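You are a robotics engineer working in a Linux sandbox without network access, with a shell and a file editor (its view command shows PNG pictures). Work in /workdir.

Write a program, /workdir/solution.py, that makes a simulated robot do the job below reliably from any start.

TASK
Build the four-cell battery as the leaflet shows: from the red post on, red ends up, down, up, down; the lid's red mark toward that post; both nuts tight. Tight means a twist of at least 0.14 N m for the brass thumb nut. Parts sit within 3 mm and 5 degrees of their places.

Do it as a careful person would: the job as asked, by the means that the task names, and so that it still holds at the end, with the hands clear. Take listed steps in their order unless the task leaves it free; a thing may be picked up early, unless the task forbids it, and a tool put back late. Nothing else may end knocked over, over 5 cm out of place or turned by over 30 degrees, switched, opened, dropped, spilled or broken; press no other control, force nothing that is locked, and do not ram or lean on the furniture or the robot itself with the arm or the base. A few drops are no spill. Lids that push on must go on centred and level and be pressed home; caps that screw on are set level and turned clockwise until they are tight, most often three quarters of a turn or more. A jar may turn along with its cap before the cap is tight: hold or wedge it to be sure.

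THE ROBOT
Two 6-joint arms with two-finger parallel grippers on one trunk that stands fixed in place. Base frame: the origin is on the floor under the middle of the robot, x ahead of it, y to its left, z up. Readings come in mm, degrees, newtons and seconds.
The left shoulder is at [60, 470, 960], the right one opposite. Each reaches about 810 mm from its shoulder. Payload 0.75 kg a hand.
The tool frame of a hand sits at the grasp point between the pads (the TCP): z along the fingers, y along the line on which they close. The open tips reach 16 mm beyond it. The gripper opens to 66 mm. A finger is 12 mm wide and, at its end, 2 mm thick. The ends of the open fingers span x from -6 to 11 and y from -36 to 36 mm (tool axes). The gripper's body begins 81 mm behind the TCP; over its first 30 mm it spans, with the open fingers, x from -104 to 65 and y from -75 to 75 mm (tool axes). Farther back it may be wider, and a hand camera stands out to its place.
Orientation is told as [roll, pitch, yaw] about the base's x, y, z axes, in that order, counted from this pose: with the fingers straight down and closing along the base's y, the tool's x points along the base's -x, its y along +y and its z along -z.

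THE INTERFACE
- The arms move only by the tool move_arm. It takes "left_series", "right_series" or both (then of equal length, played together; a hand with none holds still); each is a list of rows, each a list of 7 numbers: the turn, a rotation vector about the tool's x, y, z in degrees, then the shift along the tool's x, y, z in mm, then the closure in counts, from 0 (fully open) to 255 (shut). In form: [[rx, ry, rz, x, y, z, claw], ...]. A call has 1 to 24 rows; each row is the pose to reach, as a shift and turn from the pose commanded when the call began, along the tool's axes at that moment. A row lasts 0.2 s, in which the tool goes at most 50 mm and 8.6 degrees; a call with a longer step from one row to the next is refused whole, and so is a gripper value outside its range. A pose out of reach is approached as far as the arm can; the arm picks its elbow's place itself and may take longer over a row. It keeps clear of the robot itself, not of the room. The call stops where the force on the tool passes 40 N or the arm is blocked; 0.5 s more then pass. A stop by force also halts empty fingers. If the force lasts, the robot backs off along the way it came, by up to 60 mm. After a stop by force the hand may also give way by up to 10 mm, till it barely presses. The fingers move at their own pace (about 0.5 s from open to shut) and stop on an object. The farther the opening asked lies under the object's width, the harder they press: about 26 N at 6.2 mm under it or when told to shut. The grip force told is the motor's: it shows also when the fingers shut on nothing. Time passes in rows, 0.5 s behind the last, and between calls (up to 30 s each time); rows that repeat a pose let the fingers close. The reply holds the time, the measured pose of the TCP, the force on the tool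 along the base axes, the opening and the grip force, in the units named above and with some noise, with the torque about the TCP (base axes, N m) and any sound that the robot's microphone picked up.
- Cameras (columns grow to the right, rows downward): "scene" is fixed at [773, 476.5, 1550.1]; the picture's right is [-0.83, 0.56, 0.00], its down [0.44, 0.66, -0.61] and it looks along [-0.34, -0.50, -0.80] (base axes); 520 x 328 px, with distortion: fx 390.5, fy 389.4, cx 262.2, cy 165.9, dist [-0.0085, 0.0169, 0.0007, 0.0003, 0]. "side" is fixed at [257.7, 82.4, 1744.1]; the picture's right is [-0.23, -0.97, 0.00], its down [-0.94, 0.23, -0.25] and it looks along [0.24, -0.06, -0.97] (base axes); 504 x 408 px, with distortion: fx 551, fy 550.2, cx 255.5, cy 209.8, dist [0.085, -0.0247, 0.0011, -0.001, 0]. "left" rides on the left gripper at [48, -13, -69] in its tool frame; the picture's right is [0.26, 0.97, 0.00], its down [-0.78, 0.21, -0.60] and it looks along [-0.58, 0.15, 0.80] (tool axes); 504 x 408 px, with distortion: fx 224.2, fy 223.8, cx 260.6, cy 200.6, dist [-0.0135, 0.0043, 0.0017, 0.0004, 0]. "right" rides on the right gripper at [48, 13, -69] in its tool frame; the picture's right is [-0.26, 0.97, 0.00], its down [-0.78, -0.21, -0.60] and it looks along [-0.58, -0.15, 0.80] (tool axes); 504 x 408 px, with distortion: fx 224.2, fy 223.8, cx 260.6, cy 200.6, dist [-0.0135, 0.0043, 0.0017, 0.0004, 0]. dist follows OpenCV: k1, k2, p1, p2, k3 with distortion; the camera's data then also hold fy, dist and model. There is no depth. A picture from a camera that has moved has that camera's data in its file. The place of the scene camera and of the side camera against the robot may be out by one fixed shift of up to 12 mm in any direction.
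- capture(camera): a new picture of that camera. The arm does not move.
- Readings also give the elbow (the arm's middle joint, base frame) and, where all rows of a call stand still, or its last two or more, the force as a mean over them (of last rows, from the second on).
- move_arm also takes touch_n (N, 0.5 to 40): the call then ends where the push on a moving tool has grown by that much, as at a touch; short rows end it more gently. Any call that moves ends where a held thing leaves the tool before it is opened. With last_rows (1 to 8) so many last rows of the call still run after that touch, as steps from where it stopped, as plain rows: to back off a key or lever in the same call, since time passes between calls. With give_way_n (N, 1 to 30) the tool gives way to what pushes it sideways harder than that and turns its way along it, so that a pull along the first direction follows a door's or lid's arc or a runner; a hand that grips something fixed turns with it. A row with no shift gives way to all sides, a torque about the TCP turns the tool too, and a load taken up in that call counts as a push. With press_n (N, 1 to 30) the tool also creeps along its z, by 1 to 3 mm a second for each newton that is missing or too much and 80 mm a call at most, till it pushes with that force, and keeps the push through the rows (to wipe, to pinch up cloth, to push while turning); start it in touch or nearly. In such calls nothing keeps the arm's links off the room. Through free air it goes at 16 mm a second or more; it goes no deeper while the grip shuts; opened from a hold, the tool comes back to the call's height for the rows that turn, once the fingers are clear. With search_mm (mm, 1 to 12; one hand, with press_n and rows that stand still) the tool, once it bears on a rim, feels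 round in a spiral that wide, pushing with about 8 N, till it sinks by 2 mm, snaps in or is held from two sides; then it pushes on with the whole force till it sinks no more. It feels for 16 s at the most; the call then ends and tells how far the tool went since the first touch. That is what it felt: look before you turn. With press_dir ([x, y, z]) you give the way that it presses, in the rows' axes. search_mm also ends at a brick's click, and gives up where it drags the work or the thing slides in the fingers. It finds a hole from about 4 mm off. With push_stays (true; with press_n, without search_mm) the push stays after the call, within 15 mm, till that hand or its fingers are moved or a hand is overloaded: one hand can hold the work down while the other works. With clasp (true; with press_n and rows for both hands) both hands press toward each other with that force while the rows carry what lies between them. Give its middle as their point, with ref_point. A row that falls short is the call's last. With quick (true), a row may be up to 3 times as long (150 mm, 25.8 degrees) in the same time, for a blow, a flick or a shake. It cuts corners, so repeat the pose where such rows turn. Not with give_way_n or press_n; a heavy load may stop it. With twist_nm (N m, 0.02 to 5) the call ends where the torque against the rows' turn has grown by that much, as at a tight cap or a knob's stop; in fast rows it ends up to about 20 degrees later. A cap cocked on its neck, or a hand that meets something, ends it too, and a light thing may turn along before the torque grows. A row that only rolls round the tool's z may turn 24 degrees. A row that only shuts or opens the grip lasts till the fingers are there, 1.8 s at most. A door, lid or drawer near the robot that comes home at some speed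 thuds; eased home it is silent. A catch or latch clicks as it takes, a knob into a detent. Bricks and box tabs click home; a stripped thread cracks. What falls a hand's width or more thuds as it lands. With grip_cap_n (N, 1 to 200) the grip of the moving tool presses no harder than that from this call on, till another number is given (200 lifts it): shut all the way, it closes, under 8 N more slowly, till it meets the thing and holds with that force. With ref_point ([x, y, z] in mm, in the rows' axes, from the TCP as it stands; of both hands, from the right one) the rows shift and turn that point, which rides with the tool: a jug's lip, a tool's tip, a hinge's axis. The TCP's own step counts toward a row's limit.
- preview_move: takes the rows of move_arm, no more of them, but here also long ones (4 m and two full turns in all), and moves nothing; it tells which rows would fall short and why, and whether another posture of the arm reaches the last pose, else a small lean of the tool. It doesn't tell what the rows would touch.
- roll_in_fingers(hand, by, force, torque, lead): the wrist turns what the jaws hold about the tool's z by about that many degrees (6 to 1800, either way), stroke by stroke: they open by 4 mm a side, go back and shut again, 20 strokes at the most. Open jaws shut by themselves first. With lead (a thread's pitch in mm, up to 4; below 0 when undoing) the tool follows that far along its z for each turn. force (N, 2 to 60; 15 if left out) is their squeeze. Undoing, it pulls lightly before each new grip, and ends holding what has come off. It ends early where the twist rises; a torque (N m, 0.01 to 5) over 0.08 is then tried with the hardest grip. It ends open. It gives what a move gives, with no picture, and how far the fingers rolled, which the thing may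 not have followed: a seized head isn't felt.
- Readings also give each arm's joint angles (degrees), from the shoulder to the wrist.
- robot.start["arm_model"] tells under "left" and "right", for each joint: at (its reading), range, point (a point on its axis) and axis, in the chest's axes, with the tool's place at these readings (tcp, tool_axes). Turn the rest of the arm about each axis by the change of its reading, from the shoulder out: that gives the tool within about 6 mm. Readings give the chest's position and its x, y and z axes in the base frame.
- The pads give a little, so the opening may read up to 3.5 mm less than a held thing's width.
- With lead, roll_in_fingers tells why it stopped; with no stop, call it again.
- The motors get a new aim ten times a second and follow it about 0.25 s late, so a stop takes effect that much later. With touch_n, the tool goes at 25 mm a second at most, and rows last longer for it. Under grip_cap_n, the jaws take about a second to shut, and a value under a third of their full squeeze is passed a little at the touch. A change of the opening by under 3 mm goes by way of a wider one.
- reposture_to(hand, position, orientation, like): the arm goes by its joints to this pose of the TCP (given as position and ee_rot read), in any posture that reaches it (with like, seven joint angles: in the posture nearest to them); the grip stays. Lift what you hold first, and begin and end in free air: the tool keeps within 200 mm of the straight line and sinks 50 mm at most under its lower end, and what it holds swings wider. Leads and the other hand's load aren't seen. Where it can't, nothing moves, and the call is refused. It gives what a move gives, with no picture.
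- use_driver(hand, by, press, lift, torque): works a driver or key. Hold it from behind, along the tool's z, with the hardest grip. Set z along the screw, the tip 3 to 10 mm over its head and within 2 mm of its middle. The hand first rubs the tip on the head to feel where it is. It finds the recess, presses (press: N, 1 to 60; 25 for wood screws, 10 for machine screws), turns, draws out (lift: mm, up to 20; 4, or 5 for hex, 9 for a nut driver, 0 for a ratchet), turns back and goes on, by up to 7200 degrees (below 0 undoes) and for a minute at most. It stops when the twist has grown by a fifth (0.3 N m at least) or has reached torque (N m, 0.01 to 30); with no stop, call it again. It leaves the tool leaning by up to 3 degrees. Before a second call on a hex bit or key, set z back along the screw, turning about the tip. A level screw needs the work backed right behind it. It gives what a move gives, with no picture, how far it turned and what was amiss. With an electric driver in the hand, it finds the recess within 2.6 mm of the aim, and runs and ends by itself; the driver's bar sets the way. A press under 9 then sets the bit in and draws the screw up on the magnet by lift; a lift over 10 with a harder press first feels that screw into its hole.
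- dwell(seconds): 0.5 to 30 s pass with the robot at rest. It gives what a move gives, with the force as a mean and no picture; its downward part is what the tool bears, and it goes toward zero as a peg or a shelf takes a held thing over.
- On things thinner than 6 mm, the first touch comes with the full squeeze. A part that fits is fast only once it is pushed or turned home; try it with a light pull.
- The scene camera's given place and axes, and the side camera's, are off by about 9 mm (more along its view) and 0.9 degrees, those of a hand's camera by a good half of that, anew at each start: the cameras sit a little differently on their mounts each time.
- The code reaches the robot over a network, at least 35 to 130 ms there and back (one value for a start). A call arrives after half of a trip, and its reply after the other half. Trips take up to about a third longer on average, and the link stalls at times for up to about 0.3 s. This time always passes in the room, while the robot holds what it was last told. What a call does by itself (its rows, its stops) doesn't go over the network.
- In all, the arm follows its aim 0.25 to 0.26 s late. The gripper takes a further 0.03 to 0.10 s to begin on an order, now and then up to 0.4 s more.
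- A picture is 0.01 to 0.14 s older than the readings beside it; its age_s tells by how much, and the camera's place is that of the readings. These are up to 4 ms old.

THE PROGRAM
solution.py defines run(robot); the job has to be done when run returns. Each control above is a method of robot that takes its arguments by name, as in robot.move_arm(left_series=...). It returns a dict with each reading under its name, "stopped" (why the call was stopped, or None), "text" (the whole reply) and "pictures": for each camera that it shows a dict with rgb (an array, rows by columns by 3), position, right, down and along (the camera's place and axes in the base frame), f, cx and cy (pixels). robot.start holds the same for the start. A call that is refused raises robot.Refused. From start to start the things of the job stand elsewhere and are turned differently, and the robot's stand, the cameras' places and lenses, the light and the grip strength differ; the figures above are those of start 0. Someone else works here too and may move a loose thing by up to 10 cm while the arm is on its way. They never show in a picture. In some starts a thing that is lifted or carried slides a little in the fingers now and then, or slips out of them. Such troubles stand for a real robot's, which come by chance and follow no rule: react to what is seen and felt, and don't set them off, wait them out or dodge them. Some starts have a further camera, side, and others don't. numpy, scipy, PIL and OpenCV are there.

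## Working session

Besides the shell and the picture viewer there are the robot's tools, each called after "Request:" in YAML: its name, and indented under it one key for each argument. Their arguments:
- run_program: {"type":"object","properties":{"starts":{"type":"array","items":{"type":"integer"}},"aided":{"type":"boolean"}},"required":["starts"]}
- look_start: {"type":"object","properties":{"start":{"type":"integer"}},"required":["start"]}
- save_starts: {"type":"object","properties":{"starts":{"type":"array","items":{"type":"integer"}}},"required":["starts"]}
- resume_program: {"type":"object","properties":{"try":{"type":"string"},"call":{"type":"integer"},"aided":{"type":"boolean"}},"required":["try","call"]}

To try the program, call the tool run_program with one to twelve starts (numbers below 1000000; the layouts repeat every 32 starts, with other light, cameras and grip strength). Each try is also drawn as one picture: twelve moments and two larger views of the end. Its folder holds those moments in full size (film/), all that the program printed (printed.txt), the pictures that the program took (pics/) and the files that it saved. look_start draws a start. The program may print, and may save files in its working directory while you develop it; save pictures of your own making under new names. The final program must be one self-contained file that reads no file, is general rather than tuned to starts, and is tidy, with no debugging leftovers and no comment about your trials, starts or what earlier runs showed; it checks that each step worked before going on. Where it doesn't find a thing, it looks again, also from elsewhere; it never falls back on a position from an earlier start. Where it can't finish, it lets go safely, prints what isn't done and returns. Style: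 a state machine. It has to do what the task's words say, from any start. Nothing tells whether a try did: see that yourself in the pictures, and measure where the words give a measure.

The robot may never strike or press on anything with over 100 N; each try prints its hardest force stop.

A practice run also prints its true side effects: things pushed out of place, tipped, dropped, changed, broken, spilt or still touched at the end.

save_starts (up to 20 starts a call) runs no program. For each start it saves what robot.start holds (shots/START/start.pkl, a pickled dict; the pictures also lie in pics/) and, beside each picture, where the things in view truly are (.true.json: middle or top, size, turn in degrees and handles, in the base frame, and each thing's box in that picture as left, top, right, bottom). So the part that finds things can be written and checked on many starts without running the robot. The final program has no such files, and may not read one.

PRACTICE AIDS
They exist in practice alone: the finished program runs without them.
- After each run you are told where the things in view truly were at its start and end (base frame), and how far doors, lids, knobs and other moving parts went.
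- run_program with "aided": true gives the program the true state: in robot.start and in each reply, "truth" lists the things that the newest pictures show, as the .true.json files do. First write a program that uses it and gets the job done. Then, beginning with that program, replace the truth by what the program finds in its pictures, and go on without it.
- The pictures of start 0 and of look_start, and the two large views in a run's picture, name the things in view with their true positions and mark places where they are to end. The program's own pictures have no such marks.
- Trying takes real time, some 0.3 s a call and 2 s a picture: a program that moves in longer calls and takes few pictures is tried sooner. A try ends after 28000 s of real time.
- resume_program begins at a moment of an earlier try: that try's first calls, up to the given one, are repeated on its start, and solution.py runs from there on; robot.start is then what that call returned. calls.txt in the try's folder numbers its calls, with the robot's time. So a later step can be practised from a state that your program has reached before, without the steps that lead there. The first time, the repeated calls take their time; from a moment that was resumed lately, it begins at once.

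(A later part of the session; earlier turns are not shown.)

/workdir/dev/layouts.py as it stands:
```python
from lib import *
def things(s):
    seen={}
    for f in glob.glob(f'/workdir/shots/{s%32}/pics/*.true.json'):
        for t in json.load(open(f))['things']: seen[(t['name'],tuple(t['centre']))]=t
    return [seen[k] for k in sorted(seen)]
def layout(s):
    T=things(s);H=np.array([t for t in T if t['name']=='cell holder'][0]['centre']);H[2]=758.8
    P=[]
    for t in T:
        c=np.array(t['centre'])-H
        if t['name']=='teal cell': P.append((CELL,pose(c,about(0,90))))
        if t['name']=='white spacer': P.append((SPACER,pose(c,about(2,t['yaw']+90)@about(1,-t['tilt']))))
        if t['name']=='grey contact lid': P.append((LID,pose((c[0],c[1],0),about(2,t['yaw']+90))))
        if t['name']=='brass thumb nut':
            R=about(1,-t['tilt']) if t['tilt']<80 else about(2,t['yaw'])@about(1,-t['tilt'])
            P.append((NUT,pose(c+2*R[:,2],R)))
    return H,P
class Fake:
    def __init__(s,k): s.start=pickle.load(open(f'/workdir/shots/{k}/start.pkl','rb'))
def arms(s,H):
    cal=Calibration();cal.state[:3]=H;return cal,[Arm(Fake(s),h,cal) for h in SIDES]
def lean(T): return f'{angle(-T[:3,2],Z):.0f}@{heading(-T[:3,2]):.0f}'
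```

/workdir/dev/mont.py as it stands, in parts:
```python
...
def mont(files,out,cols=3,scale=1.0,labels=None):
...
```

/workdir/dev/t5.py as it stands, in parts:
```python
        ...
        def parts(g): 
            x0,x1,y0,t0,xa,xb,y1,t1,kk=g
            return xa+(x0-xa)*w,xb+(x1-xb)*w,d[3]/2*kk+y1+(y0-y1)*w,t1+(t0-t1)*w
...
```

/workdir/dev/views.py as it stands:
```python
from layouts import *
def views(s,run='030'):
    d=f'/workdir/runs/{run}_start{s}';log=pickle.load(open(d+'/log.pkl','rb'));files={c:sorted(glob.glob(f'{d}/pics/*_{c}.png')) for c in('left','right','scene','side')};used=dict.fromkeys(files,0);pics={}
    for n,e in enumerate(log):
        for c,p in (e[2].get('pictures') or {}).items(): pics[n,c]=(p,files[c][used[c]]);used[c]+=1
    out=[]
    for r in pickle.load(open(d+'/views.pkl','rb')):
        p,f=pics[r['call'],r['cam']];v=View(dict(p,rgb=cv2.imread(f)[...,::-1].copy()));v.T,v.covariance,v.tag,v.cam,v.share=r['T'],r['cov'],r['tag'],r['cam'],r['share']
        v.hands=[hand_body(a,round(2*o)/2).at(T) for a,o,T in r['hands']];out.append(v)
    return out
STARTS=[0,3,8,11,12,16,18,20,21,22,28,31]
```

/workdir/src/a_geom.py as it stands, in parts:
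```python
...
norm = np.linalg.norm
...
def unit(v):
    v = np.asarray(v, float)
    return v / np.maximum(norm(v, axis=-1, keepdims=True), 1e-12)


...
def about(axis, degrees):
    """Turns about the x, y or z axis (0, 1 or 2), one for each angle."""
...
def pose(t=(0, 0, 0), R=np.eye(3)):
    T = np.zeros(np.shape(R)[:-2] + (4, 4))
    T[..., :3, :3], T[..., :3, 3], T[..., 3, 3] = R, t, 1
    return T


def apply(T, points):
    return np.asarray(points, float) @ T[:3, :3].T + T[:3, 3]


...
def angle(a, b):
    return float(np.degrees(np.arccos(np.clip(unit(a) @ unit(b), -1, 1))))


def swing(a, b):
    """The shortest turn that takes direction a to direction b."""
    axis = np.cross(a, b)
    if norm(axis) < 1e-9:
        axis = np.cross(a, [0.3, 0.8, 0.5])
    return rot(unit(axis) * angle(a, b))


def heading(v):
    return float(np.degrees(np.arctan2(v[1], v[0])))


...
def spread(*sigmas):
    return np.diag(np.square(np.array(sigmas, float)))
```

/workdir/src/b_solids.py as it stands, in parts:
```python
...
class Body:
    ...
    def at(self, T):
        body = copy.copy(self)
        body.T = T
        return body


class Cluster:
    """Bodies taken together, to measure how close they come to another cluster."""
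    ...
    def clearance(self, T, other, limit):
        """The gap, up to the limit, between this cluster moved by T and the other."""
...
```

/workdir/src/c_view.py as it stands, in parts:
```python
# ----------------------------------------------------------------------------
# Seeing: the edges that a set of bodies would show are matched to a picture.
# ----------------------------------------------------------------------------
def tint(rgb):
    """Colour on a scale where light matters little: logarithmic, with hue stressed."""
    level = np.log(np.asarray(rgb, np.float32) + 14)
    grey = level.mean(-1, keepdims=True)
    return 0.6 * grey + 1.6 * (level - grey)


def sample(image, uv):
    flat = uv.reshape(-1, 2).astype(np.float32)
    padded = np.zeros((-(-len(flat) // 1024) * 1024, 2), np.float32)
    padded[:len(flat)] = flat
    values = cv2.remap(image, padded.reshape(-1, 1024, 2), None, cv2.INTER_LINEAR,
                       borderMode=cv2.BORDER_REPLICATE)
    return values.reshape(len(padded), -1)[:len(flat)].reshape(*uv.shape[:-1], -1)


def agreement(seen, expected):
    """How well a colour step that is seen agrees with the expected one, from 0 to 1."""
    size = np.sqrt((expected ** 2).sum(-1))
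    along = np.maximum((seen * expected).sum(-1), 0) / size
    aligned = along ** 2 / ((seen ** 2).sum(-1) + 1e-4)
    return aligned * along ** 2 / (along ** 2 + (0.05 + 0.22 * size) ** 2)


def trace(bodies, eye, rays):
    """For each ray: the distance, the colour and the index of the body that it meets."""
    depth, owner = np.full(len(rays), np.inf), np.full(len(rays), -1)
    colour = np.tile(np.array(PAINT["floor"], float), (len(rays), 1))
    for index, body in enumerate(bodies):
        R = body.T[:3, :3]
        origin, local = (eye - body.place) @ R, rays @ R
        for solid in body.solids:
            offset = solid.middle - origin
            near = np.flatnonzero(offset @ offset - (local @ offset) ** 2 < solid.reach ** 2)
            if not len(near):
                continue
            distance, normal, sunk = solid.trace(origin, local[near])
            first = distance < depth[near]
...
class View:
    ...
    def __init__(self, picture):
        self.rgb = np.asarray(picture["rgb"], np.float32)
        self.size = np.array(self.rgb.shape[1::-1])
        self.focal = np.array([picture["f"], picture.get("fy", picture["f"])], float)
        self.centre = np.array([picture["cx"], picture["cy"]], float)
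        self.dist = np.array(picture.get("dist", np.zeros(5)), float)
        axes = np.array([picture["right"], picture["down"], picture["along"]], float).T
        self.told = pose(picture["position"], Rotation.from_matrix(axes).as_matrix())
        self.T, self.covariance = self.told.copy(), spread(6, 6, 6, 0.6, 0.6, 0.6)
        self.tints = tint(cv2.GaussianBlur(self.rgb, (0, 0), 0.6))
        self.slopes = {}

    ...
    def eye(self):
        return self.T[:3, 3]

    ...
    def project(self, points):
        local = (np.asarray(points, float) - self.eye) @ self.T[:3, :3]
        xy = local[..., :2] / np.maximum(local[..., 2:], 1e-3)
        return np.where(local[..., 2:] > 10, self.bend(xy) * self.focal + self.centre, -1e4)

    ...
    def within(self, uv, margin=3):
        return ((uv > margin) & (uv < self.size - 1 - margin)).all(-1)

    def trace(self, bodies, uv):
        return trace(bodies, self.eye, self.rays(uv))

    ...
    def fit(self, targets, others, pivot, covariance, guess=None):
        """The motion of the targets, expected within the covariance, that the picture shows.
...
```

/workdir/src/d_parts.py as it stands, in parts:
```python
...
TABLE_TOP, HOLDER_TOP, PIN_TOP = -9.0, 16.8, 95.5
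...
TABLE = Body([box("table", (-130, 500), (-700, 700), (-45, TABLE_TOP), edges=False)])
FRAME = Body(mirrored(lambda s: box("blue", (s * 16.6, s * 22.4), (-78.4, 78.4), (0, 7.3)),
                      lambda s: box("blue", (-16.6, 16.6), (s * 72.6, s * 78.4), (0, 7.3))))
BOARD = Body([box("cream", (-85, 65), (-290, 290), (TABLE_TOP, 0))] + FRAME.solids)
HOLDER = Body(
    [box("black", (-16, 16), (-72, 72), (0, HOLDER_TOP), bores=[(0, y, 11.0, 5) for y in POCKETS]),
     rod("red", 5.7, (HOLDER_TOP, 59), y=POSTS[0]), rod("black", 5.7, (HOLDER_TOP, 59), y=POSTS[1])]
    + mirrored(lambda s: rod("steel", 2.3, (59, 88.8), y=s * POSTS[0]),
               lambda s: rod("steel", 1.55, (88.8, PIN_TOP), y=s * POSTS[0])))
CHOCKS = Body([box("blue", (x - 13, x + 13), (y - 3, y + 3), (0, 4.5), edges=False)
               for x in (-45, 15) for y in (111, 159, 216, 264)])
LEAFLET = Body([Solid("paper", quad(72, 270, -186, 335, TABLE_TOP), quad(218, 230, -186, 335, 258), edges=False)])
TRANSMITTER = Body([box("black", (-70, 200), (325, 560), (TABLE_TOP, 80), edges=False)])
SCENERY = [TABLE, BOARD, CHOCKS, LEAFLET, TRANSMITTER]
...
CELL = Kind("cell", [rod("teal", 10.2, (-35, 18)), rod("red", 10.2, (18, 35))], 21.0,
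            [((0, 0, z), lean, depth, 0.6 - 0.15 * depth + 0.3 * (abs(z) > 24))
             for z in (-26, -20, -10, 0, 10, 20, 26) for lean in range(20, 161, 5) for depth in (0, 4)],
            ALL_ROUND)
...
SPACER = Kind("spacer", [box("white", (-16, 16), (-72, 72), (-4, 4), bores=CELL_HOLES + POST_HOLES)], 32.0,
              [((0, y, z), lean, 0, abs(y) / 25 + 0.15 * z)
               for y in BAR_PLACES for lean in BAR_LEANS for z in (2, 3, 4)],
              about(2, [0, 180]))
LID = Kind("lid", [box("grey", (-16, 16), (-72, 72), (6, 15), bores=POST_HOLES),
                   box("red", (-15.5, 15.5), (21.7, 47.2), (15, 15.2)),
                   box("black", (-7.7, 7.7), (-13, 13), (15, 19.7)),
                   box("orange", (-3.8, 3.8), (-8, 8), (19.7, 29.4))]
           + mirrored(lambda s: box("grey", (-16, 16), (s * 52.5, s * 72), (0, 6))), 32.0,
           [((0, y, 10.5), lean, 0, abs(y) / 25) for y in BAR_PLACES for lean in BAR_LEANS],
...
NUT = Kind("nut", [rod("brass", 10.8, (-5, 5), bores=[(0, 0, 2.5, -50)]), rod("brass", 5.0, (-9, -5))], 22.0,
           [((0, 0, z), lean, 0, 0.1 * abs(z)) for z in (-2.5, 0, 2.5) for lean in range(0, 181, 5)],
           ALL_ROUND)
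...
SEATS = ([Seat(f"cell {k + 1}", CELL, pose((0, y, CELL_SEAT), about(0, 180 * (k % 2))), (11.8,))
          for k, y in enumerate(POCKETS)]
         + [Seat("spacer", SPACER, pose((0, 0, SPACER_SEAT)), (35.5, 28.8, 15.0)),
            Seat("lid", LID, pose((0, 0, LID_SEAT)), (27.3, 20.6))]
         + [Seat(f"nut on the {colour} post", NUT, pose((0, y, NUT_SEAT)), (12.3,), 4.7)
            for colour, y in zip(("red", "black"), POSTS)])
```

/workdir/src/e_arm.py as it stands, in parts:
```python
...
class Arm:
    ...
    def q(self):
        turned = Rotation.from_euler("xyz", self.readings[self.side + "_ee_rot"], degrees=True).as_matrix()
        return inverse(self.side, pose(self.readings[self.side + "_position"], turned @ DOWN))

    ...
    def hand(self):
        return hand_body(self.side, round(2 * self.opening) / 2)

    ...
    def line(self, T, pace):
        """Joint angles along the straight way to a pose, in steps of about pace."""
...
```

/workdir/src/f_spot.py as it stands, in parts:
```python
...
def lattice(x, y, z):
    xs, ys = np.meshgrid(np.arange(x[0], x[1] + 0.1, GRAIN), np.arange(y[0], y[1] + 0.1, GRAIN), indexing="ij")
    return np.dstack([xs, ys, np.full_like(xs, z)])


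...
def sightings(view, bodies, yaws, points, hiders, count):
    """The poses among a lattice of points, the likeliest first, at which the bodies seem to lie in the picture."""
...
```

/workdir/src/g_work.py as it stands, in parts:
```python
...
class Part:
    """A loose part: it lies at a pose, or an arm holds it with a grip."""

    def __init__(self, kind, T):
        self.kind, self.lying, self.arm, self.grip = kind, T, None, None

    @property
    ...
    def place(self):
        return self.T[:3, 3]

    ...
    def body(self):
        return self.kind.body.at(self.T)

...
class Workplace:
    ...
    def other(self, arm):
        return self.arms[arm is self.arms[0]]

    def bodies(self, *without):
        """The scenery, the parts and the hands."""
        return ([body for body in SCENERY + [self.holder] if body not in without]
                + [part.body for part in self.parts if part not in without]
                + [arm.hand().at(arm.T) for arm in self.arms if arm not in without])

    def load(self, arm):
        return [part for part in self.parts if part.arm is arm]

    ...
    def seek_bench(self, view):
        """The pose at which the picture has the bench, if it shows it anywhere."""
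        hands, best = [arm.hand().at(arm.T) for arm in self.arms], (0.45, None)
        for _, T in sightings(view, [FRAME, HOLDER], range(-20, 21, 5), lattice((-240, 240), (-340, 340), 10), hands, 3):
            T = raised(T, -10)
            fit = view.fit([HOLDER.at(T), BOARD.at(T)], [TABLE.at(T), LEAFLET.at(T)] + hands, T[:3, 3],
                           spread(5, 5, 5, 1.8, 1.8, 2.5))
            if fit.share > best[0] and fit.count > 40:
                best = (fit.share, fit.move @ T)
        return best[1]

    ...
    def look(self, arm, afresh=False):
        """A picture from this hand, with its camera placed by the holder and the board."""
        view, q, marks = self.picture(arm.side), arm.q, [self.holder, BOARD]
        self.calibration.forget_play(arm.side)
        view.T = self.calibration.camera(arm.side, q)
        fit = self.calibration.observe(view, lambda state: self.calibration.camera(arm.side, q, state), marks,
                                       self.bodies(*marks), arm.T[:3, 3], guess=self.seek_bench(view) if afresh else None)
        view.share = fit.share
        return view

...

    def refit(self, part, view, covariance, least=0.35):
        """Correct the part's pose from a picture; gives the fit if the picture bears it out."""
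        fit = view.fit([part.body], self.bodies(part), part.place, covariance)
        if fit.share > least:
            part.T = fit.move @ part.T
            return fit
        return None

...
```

View /workdir/pics/a.png

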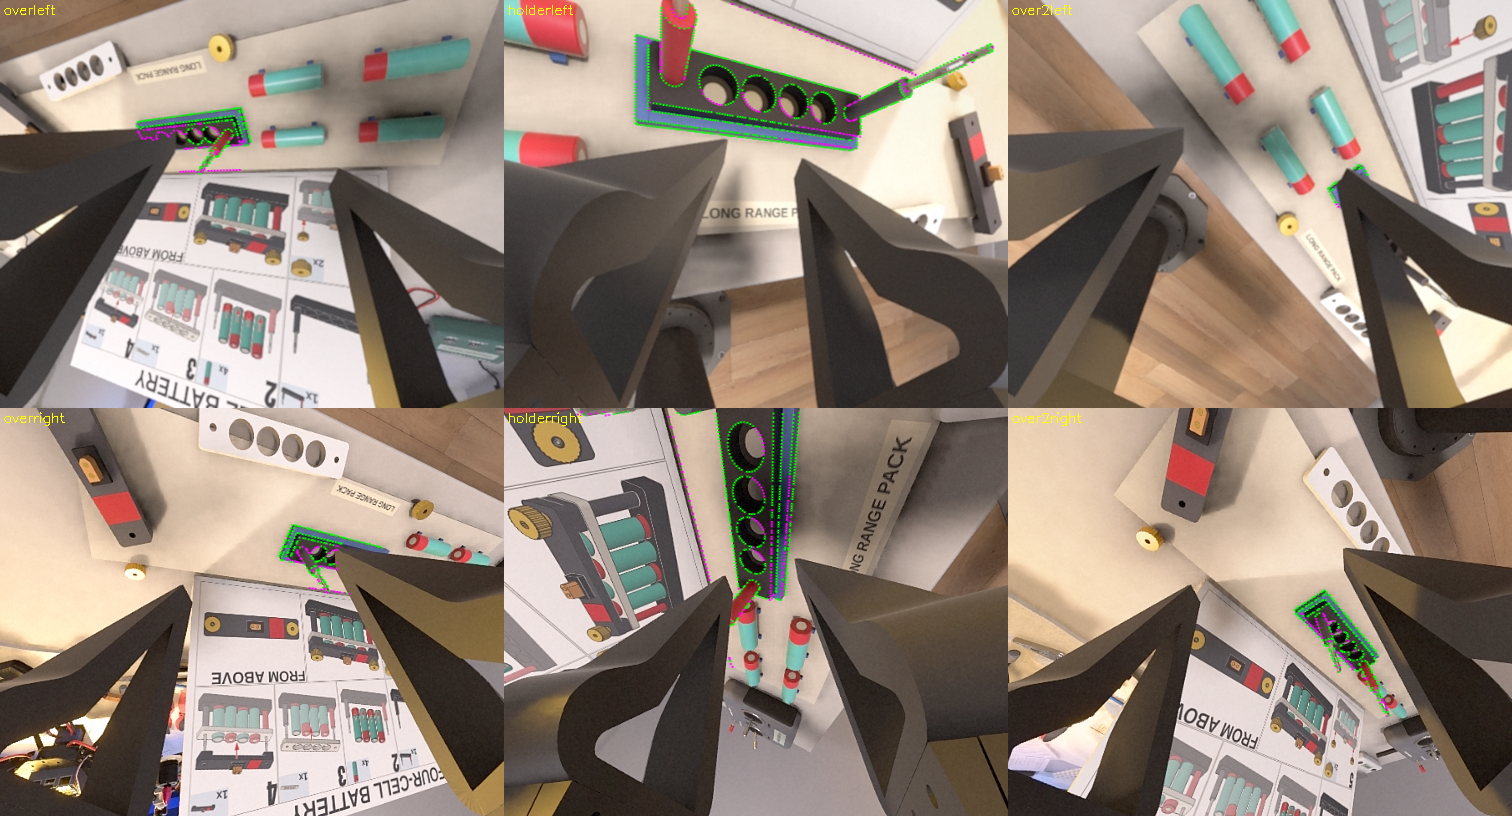

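```bash
cd /workdir; cat > dev/d1.py <<'E'
from views import *
def ground(p): return np.where((p[...,0]>-85)&(p[...,0]<65)&(np.abs(p[...,1])<290),0.,TABLE_TOP)
def settled(kind,T,eye):
    T=T.copy();ray=T[:3,3]-eye;ray/=ray[2]
    for _ in range(3):
        p=apply(T,kind.body.points);T[:3,3]+=ray*(ground(T[:3,3])-p[:,2]).max()
    return T
REST={CELL:(about(0,90),10,range(0,360,10)),SPACER:(np.eye(3),5,range(0,180,5)),LID:(np.eye(3),12,range(0,360,5)),NUT:(np.eye(3),4,[0])}
def truth(s,kind,p):
    H,P=layout(s);return min(norm((T[:3,3]-p)[:2]) for k,T in P if k is kind)
rows=[]
for s in map(int,sys.argv[1:]) if sys.argv[1:] else STARTS:
  for i,v in enumerate(views(s)[:6]):
    O=SCENERY+[HOLDER]+v.hands
    for kind,(R,z,yaws) in REST.items():
        t=time.time()
        F=sightings(v,[kind.body.at(pose(R=R))],yaws,lattice((-150,170),(-390,330),z),[HOLDER,LEAFLET,TRANSMITTER]+v.hands,6 if kind in(CELL,NUT) else 3)
        t1=time.time()
        for sc,T in F:
            T=settled(kind,T@pose(R=R),v.eye);f=v.fit([kind.body.at(T)],O,T[:3,3],spread(3,3,2,5,5,4));T=f.move@T
            uv=v.project(T[:3,3]);px=v.focal[0]/norm(T[:3,3]-v.eye)
            rows.append((s,i,kind.name,sc,f.share,f.count,truth(s,kind,T[:3,3]),px,T,uv))
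        if i==0 and s==0: print(kind.name,t1-t,time.time()-t1)
pickle.dump(rows,open('/tmp/rows.pkl','wb'))
E
time python3 dev/d1.py; python3 - <<'E'
import pickle,numpy as np,cv2
R=pickle.load(open('/tmp/rows.pkl','rb'))
im=np.full((400,1600,3),255,np.uint8)
for k,n in enumerate(('cell','spacer','lid','nut')):
    cv2.rectangle(im,(400*k,0),(400*k+399,399),(0,0,0));cv2.putText(im,n+' x=ncc .3-1 y=share',(400*k+5,15),0,.5,(0,0,0))
    for g in np.arange(.1,1,.1): cv2.line(im,(400*k,int(399-399*g)),(400*k+399,int(399-399*g)),(220,220,220));cv2.line(im,(400*k+int((g-.3)/.7*399),0),(400*k+int((g-.3)/.7*399),399),(220,220,220)) if g>.3 else 0
    for r in R:
        if r[2]==n: cv2.circle(im,(400*k+int((r[3]-.3)/.7*399),int(399-399*r[4])),2 if r[5]<25 else 4,(0,160,0) if r[6]<8 else (0,160,255) if r[6]<35 else (0,0,255),1)
cv2.imwrite('/workdir/pics/a.png',im)
E
```

```text
cell 0.5308589935302734 0.1788330078125
spacer 0.5912847518920898 0.18123793601989746
lid 0.9801485538482666 0.17910027503967285
nut 0.07424044609069824 0.11363983154296875
real	2m47.422s
user	3m38.601s
sys	0m1.435s
```

View /workdir/pics/a.png

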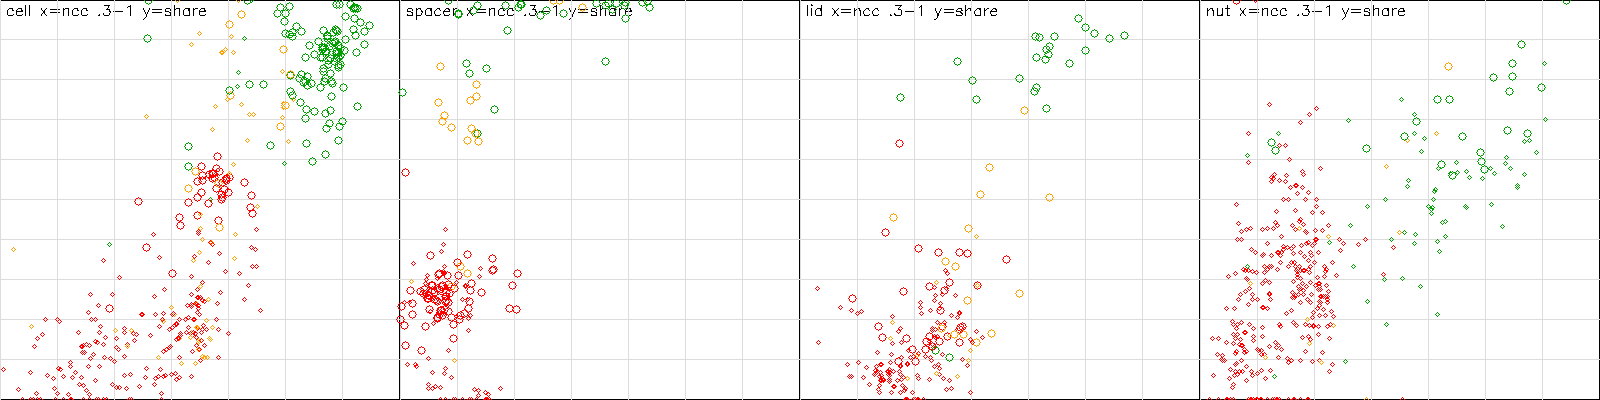

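```bash
cd /workdir; cat > dev/d2.py <<'E'
from views import *
R=pickle.load(open('/tmp/rows.pkl','rb'));K={k.name:k for k in(CELL,SPACER,LID,NUT)}
def likeness(v,body,others):
    uv=v.project(apply(body.T,body.points));px=v.focal[0]/norm(body.place-v.eye)
    lo,hi=np.maximum(uv.min(0)-4*px-1,0),np.minimum(uv.max(0)+4*px+1,v.size-1)
    step=max(1,round(px));g=np.dstack(np.meshgrid(np.arange(int(lo[0]),hi[0],step),np.arange(int(lo[1]),hi[1],step))).astype(float)
    if g.size<20: return 0,0,0,0
    d,c,o=v.trace([body]+others,g.reshape(-1,2));o=o.reshape(g.shape[:2])
    alone=v.trace([body],g.reshape(-1,2))[2].reshape(o.shape)==0
    k=2*int(3*px/step+.5)+1
    near=cv2.dilate((o==0).astype(np.uint8),np.ones((k,k)))>0
    near&=o<=len(others)-2
    if (o==0).sum()<10: return 0,0,0,0
    a=cv2.GaussianBlur(tint(c).reshape(*o.shape,3),(0,0),.8/step)[near];b=sample(v.tints,g[near])
    a-=a.mean(0);b-=b.mean(0)
    ac=a-a.mean(1,keepdims=True);bc=b-b.mean(1,keepdims=True)
    whole=v.within(uv).mean()*(o==0).sum()/alone.sum()
    return (a*b).sum()/np.sqrt((a*a).sum()*(b*b).sum()),(a*b).sum()/(a*a).sum(),(ac*bc).sum()/max((ac*ac).sum(),1e-6),whole
out=[];last=None
for r in R:
    if r[0]!=last: V=views(r[0]);last=r[0]
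    v=V[r[1]];out.append(r+likeness(v,K[r[2]].body.at(r[8]),SCENERY+[HOLDER]+v.hands))
pickle.dump(out,open('/tmp/rows2.pkl','wb'))
im=np.full((600,1600,3),255,np.uint8)
for row,(nm,f) in enumerate((('share',lambda r:r[4]),('gain/2',lambda r:r[12 if r[2]=='nut' else 11]/2))):
  for k,n in enumerate(('cell','spacer','lid','nut')):
    y0=300*row+299
    cv2.rectangle(im,(400*k,y0-299),(400*k+399,y0),(0,0,0));cv2.putText(im,n+' x=like 0-1 y='+nm,(400*k+5,y0-285),0,.5,(0,0,0))
    for g in np.arange(.1,1,.1): cv2.line(im,(400*k,int(y0-299*g)),(400*k+399,int(y0-299*g)),(220,220,220));cv2.line(im,(400*k+int(g*399),y0),(400*k+int(g*399),y0-299),(220,220,220))
    for r in out:
        if r[2]==n and r[13]>.6: cv2.circle(im,(400*k+int(np.clip(r[10],0,1)*399),int(y0-299*np.clip(f(r),0,1))),2 if r[7]<.75 else 4,(0,160,0) if r[6]<8 else (0,160,255) if r[6]<35 else (0,0,255),1)
cv2.imwrite('/workdir/pics/a.png',im)
E
time python3 dev/d2.py
```

```text
real	0m13.817s
user	0m14.312s
sys	0m0.072s
```

View /workdir/pics/a.png

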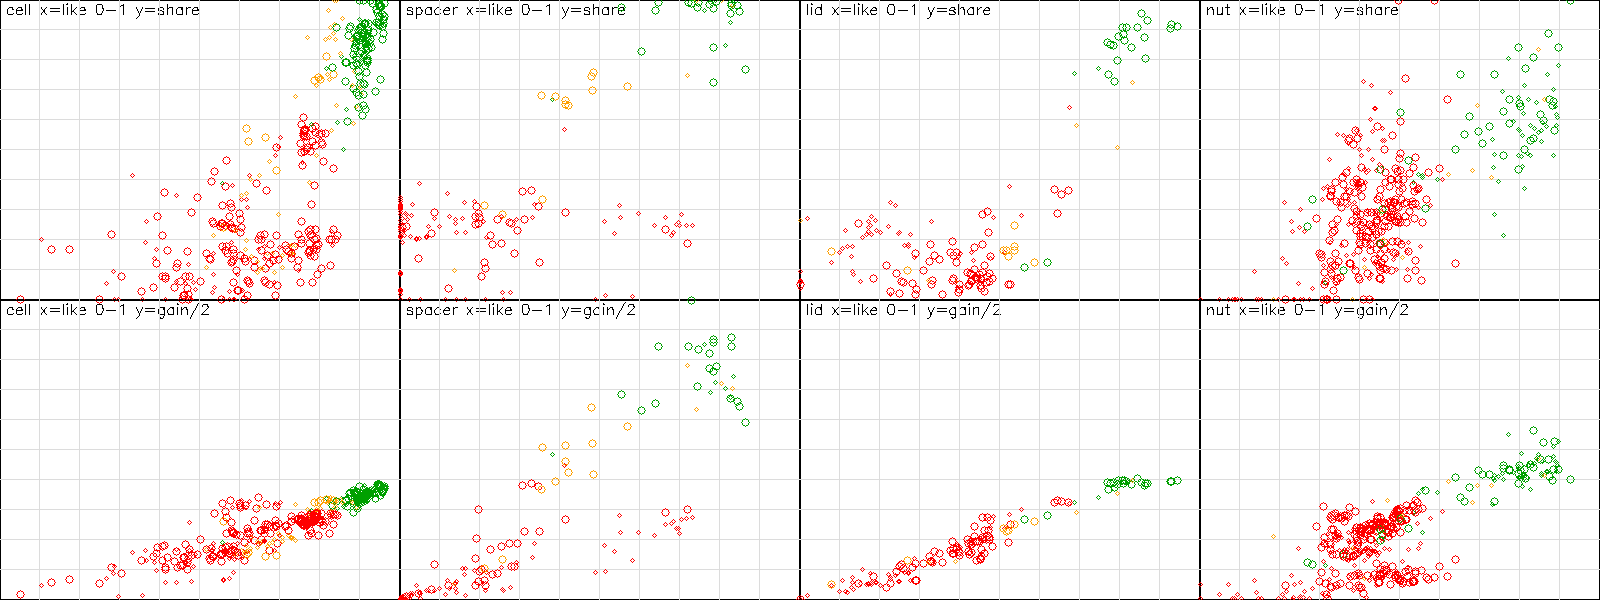

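```bash
cd /workdir; python3 - <<'E'
def sub(f,a,b,n=1):
    s=open(f).read();assert s.count(a)>=1,(f,a);open(f,'w').write(s.replace(a,b) if n==0 else s.replace(a,b,n))
open('src/f_spot.py','w').write('''# ----------------------------------------------------------------------------
# Finding: a picture is redrawn as from above and searched for a thing's top
# view; each sighting is then fitted, and judged against the picture itself.
# ----------------------------------------------------------------------------
GRAIN = 2.0


def lattice(x, y, z):
    xs, ys = np.meshgrid(np.arange(x[0], x[1] + 0.1, GRAIN), np.arange(y[0], y[1] + 0.1, GRAIN), indexing="ij")
    return np.dstack([xs, ys, np.full_like(xs, z)])


class Pattern:
    """The tints that some bodies show from high above on a plain ground, in each of several attitudes."""

    def __init__(self, bodies, attitudes, level):
        self.attitudes, self.level, self.templates = attitudes, level, []
        eye = np.array([0.0, 0.0, 3000.0])
        for R in attitudes:
            reach = GRAIN * np.ceil((np.abs(bodies[0].points @ R.T).max(0) + 7) / GRAIN)
            points = lattice((-reach[0], reach[0]), (-reach[1], reach[1]), 0.0)
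            scene = [body.at(pose(R=R)) for body in bodies] + [TABLE.at(pose(-50 * Z))]
            colour = trace(scene, eye, unit(points - eye).reshape(-1, 3))[1]
            self.templates.append(cv2.GaussianBlur(tint(colour).reshape(points.shape), (0, 0), 0.8))

    def sightings(self, view, area, hiders, count):
        """The poses in the area, the likeliest first, at which the picture seems to have the bodies."""
        points = lattice(*area, self.level)
        uv = view.project(points)
        depth = trace(hiders, view.eye, unit(points - view.eye).reshape(-1, 3))[0].reshape(points.shape[:2])
        shown = view.within(uv) & (depth > norm(points - view.eye, axis=-1))
        if not shown.any():
            return []
        tints, scores, found = sample(view.tints, uv), [], []
        tints[~shown] = np.median(tints[shown], axis=0)
        for template in self.templates:
            across, along = (size // 2 for size in template.shape[:2])
            padded = cv2.copyMakeBorder(tints, across, across, along, along, cv2.BORDER_REPLICATE)
            scores.append(cv2.matchTemplate(padded, template, cv2.TM_CCOEFF_NORMED))
        best, score = np.argmax(scores, axis=0), np.max(scores, axis=0) * shown
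        for _ in range(count):
            peak = np.unravel_index(score.argmax(), score.shape)
            if score[peak] > 0.3:
                found.append(pose(points[peak], self.attitudes[best[peak]]))
            score[norm(points - points[peak], axis=-1) < 16] = 0
        return found


BENCH_PATTERN = Pattern([FRAME, HOLDER], about(2, np.arange(-20, 21, 5)), 10.0)
PATTERNS = {CELL: Pattern([CELL.body], about(2, np.arange(0, 360, 10)) @ about(0, 90), 10.0),
            LID: Pattern([LID.body], about(2, np.arange(0, 360, 5)), 12.0),
            SPACER: Pattern([SPACER.body], about(2, np.arange(0, 180, 5)), 5.0),
            NUT: Pattern([NUT.body], about(2, [0]), 4.0)}
LEAST_MERIT = {CELL: 1.15, LID: 1.05, SPACER: 1.0, NUT: 0.85}
PARTS_AREA = ((-150, 190), (-420, 340))


def settled(kind, R, place, eye):
    """The pose in this attitude, on the ray through a place, at which the part lies on the board or the table."""
    ray, lowest = (place - eye) / (place - eye)[2], (kind.body.points @ R[2]).min()
    on_board, on_table = (pose(place + ray * (ground - lowest - place[2]), R) for ground in (0.0, TABLE_TOP))
    return on_board if (BOARD.planes[0] @ (*on_board[:2, 3], -1, 1)).max() < 0 else on_table


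def levelled(kind, T, eye):
    """The part's pose laid flat on the ground, if that is about how it lies."""
    axis, points = T[:3, 2], kind.body.points
    level = np.sign(axis[2]) * Z if abs(axis[2]) > 0.7 else axis * (1, 1, 0)
    flat = settled(kind, swing(axis, level) @ T[:3, :3], T[:3, 3], eye)
    return flat if np.abs(apply(flat, points) - apply(T, points))[:, 2].max() < 2.5 else T


def likeness(view, body, others):
    """How the picture correlates with the look of the body and its surround, or None if it shows too little."""
    uv, scale = view.project(apply(body.T, body.points)), view.focal[0] / norm(body.place - view.eye)
    within = view.within(uv).mean()
    if within < 0.6:
        return None
    step = max(1, round(scale))
    low, high = np.maximum(uv.min(0) - 4 * scale - 1, 0), np.minimum(uv.max(0) + 4 * scale + 1, view.size - 1)
    grid = np.dstack(np.meshgrid(*(np.arange(int(a), b, step) for a, b in zip(low, high))))
    colour, owner = view.trace(view.hands + [body] + others, grid.reshape(-1, 2))[1:]
    owner = owner.reshape(grid.shape[:2]) - len(view.hands)
    if within * (owner == 0).sum() <= 0.6 * (view.trace([body], grid.reshape(-1, 2))[2] == 0).sum():
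        return None
    width = 2 * round(3 * scale / step) + 1
    near = (cv2.dilate((owner == 0).astype(np.uint8), np.ones((width, width))) > 0) & (owner >= 0)
    expected = cv2.GaussianBlur(tint(colour).reshape(*owner.shape, 3), (0, 0), 0.8 / step)[near]
    expected, seen = (unit((tints - tints.mean(0)).ravel()) for tints in (expected, sample(view.tints, grid[near])))
    return float(expected @ seen)


def appraise(kind, T, views, others, covariance):
    """Fit a part's pose to pictures: how well those that show it bear it out (None if none does), and the pose."""
    merits = []
    for view in views:
        fit = view.fit([kind.body.at(T)], others + view.hands, T[:3, 3], covariance)
        if fit.share > 0.25:
            T, covariance = fit.move @ T, fit.covariance + spread(1, 1, 1, 0.5, 0.5, 0.5)
        like = likeness(view, kind.body.at(T), others)
        merits += [] if like is None else [like + fit.share / 2]
    return (np.mean(merits) if merits else None), T


def lying_doubt(place, eye, tilt):
    """The covariance of a lying part's pose, as first seen from the eye."""
    ray = np.r_[(place - eye) / (place - eye)[2], 0, 0, 0]
    return spread(2.5, 2.5, 0.5, tilt, tilt, max(tilt, 4)) + 2.5 ** 2 * np.outer(ray, ray)


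''')
sub('src/c_view.py','self.slopes = {}','self.slopes, self.hands, self.share = {}, [], 0.0')
sub('src/g_work.py','''        for _, T in sightings(view, [FRAME, HOLDER], range(-20, 21, 5), lattice((-240, 240), (-340, 340), 10), hands, 3):
''','''        for T in BENCH_PATTERN.sightings(view, ((-240, 240), (-340, 340)), hands, 3):
''')
sub('src/g_work.py','''        view.share = fit.share
''','''        view.share, view.hands = fit.share, [arm.hand().at(arm.T) for arm in self.arms]
''')
sub('src/g_work.py','''    def __init__(self, kind, T):
        self.kind, self.lying, self.arm, self.grip = kind, T, None, None
''','''    def __init__(self, kind, T, merit=0.0):
        self.kind, self.lying, self.merit, self.arm, self.grip = kind, T, merit, None, None
''')
sub('src/g_work.py','''    def refit(self, part''','''    def loose(self, kind=None):
        return [part for part in self.parts
                if kind in (None, part.kind) and not part.arm and part not in self.seated.values()]

    def note(self, view):
        """Bring the loose parts up to date: drop those that the picture refutes, and add those that it shows."""
        finds = self.loose()
        self.parts = [part for part in self.parts if part not in finds]
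        fixed = self.bodies(*self.arms)
        for part in list(finds):
            others = fixed + [other.body for other in finds if other is not part]
            merit = appraise(part.kind, part.T, [view], others, spread(2, 2, 1, 2, 2, 2))[0]
            if merit is not None and merit < LEAST_MERIT[part.kind] - 0.3 and norm(part.place - view.eye) < 330:
                finds.remove(part)
        hiders = [body for body in fixed if body not in (TABLE, BOARD, CHOCKS)] + view.hands
        for kind in {seat.kind for seat in SEATS if seat not in self.seated}:
            for T in PATTERNS[kind].sightings(view, PARTS_AREA, hiders, 8 if kind.round else 3):
                T = settled(kind, T[:3, :3], T[:3, 3], view.eye)
                merit, T = appraise(kind, T, [view], fixed, lying_doubt(T[:3, 3], view.eye, 6))
                if merit is not None and merit > LEAST_MERIT[kind]:
                    finds.append(Part(kind, levelled(kind, T, view.eye), merit + 40 / norm(T[:3, 3] - view.eye)))
        for part in sorted(finds, key=lambda part: (part.kind is NUT, -part.merit)):
            taken = Cluster([self.holder] + [other.body for other in self.parts])
            if part.kind.cluster.clearance(part.T, taken, 0) > -3.5:
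                self.parts.append(part)

    def examine(self, part, views):
        """Settle how a loose part lies, from close pictures; tells whether they show it."""
        kind, eye, others = part.kind, views[0].eye, self.bodies(part, *self.arms)
        guesses = [(part.T, 5)]
        if kind is NUT:
            attitudes = [about(1, 0), about(1, 180)] + [about(2, azimuth) @ about(1, tilt)
                                                         for tilt in (25, 55, 90, 150) for azimuth in range(0, 360, 45)]
            guesses = [(settled(kind, R, part.place, eye), 10) for R in attitudes]
        fits = [appraise(kind, T, views, others, lying_doubt(T[:3, 3], eye, tilt)) for T, tilt in guesses]
        fits = sorted((fit for fit in fits if fit[0] is not None), key=lambda fit: -fit[0])
        self.fits = fits
        if not fits or fits[0][0] < LEAST_MERIT[kind] - 0.1:
            return False
        part.T = levelled(kind, fits[0][1], eye)
        return True

    def refit(self, part''')
E
cat > dev/d3.py <<'E'
from views import *
for s in map(int,sys.argv[1:]) if sys.argv[1:] else STARTS:
    V=views(s);H,P=layout(s);W=Workplace(Fake(s));t=time.time();TT=things(s)
    def show():
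        left=list(P);o=[]
        for p in W.parts:
            m=min([q for q in left if q[0] is p.kind],key=lambda q:norm(q[1][:3,3]-p.place),default=None)
            if m is None or norm(m[1][:3,3]-p.place)>15: o.append(f'FALSE {p.kind.name} {p.place.round()} {p.merit:.2f}');continue
            left=[q for q in left if q is not m];e=norm(m[1][:3,3]-p.place);a=angle(p.T[:3,2 if p.kind.round else 1],m[1][:3,2 if p.kind.round else 1])
            if p.kind is SPACER: a=min(a,180-a)
            o.append(f'{p.kind.name[0]}{e:.0f}'+(f'/{a:.0f}d' if a>3 and p.kind is not NUT else ''))
        return ' '.join(o+[f'MISS {q[0].name} {q[1][:3,3].round()}' for q in left])
    for i in (0,3): W.note(V[i])
    print(s,show(),end=' || ')
    for i in (2,5): W.note(V[i])
    print(show(),f'{time.time()-t:.0f}s')
    for i,v in enumerate(V):
        if v.tag=='nut':
            k=sum(x.tag=='nut' for x in V[:i]);tn=[x for x in pickle.load(open(f'runs/030_start{s}/log.pkl','rb'))[0][2]['truth'] if 'brass' in x['name']][k];c=np.array(tn['centre'])-H
            W.note(v);W.note(V[i+1]);p=min(W.loose(NUT),key=lambda p:norm(p.place-c));t=time.time();ok=W.examine(p,V[i:i+2])
            b=W.fits[0];alt=[f for f in W.fits if angle(f[1][:3,2],b[1][:3,2])>25]
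            print('    nut',ok,'true tilt',tn['tilt'],'got',f'{angle(p.T[:3,2],Z):.0f}({angle(b[1][:3,2],Z):.0f})@{heading(p.T[:3,2]):.0f}','err',(apply(p.T,[0,0,-2])-c).round(1),f'merit {b[0]:.2f} next {alt[0][0]:.2f} tilt {angle(alt[0][1][:3,2],Z):.0f}',f'{time.time()-t:.1f}s')
E
time python3 dev/d3.py
```

```text
0 c3 c0 c1 c2 s3 l8 n1 FALSE nut [-45. -17.   9.] 1.27 n1 FALSE nut [ -96. -144.    0.] 1.04 || c0 FALSE cell [-45. 242.  12.] 1.61 c0 c0 c1 FALSE cell [ 15. 135.  10.] 1.51 FALSE cell [ 15. 242.  10.] 1.46 FALSE cell [-45. 135.  10.] 1.43 s3 l8 FALSE spacer [ -45. -185.    4.] 1.21 n1 n1 FALSE nut [-45. -17.   9.] 1.27 FALSE nut [ -96. -142.    0.] 1.14 FALSE nut [ -96. -144.    0.] 1.10 FALSE nut [ -96. -144.    0.] 1.04 10s
    nut True true tilt 16 got 13(13)@165 err [-0.4  0.1  0.6] merit 1.05 next 0.91 tilt 47 2.0s
    nut True true tilt 0 got 29(29)@167 err [-0.7  1.4  0.8] merit 1.19 next 1.14 tilt 61 1.7s
3 c3 c2 c1 c2 s4 l3 FALSE lid [  25. -188.    0.] 1.35 n3 n6 || c1 FALSE cell [-44. 238.  10.] 1.62 c1 c0 c2 FALSE cell [ 15. 134.  10.] 1.50 l2 FALSE cell [ 15. 238.  10.] 1.45 s4 FALSE cell [-45. 135.  10.] 1.41 FALSE lid [  24. -188.    0.] 1.36 n2 n3 FALSE nut [42. 46.  9.] 1.30 FALSE nut [ -96. -140.    0.] 1.06 10sTraceback (most recent call last):
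  File "/workdir/dev/d3.py", line 21, in <module>
    b=W.fits[0];alt=[f for f in W.fits if angle(f[1][:3,2],b[1][:3,2])>25]
      ~~~~~~^^^
IndexError: list index out of range

real	0m40.481s
user	0m54.613s
sys	0m0.315s
```

```bash
cd /workdir; python3 - <<'E'
def sub(f,a,b,n=1):
    s=open(f).read();assert s.count(a)>=1,(f,a);open(f,'w').write(s.replace(a,b) if n==0 else s.replace(a,b,n))
sub('src/g_work.py','''            taken = Cluster([self.holder] + [other.body for other in self.parts])
            if part.kind.cluster.clearance(part.T, taken, 0) > -3.5:
''','''            if not any(overlap(part.body, body) for body in [FRAME] + [other.body for other in self.loose()]):
''')
sub('src/f_spot.py','''def likeness(''','''def overlap(a, b):
    """Whether two bodies cover much the same ground."""
    outlines = [cv2.convexHull(apply(body.T, body.points)[:, :2].astype(np.float32)) for body in (a, b)]
    return cv2.intersectConvexConvex(*outlines)[0] > 0.3 * min(map(cv2.contourArea, outlines))


def likeness(''')
E
time python3 dev/d3.py 2>&1 | cut -c1-220
```

```text
0 c3 c0 c1 c2 s3 l8 n1 n1 || c0 c0 c0 c1 s3 l8 n1 n1 11s
    nut True true tilt 16 got 13(13)@-176 err [-0.4  0.9  0.9] merit 1.00 next 0.86 tilt 164 2.3s
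    nut True true tilt 0 got 151(151)@-12 err [-3.2  2.1  5.1] merit 1.23 next 1.21 tilt 1 2.2s
3 c3 c2 c1 c2 s4 l3 n3 n6 || c1 c1 c0 c2 l2 s4 n2 n3 13s
Traceback (most recent call last):
  File "/workdir/dev/d3.py", line 21, in <module>
    b=W.fits[0];alt=[f for f in W.fits if angle(f[1][:3,2],b[1][:3,2])>25]
      ~~~~~~^^^
IndexError: list index out of range
real	0m48.533s
user	1m7.035s
sys	0m0.417s
```

```bash
cd /workdir; cat > dev/d4.py <<'E'
from views import *
ims=[];L=[]
for s in STARTS:
    V=views(s);H,P=layout(s)
    for i,v in enumerate(V):
        if v.tag.startswith('nut'):
            k=sum(x.tag=='nut' for x in V[:i+1])-1;tn=[x for x in pickle.load(open(f'runs/030_start{s}/log.pkl','rb'))[0][2]['truth'] if 'brass' in x['name']][k];c=np.array(tn['centre'])-H
            uv=v.project(c);w=26*v.focal[0]/norm(c-v.eye);M=np.array([[2*w/150,0,uv[0]-w],[0,2*w/150,uv[1]-w]])
            ims.append(cv2.warpAffine(v.rgb.astype(np.uint8)[...,::-1],M,(150,150),flags=cv2.INTER_CUBIC|cv2.WARP_INVERSE_MAP));L.append(f"{s} t{tn['tilt']:.0f} e{90-angle(v.eye-c,Z):.0f} d{norm(c-v.eye):.0f}")
mont(ims,'pics/a.png',8,1,L)
E
python3 dev/d4.py
```

```text
(no output)
```

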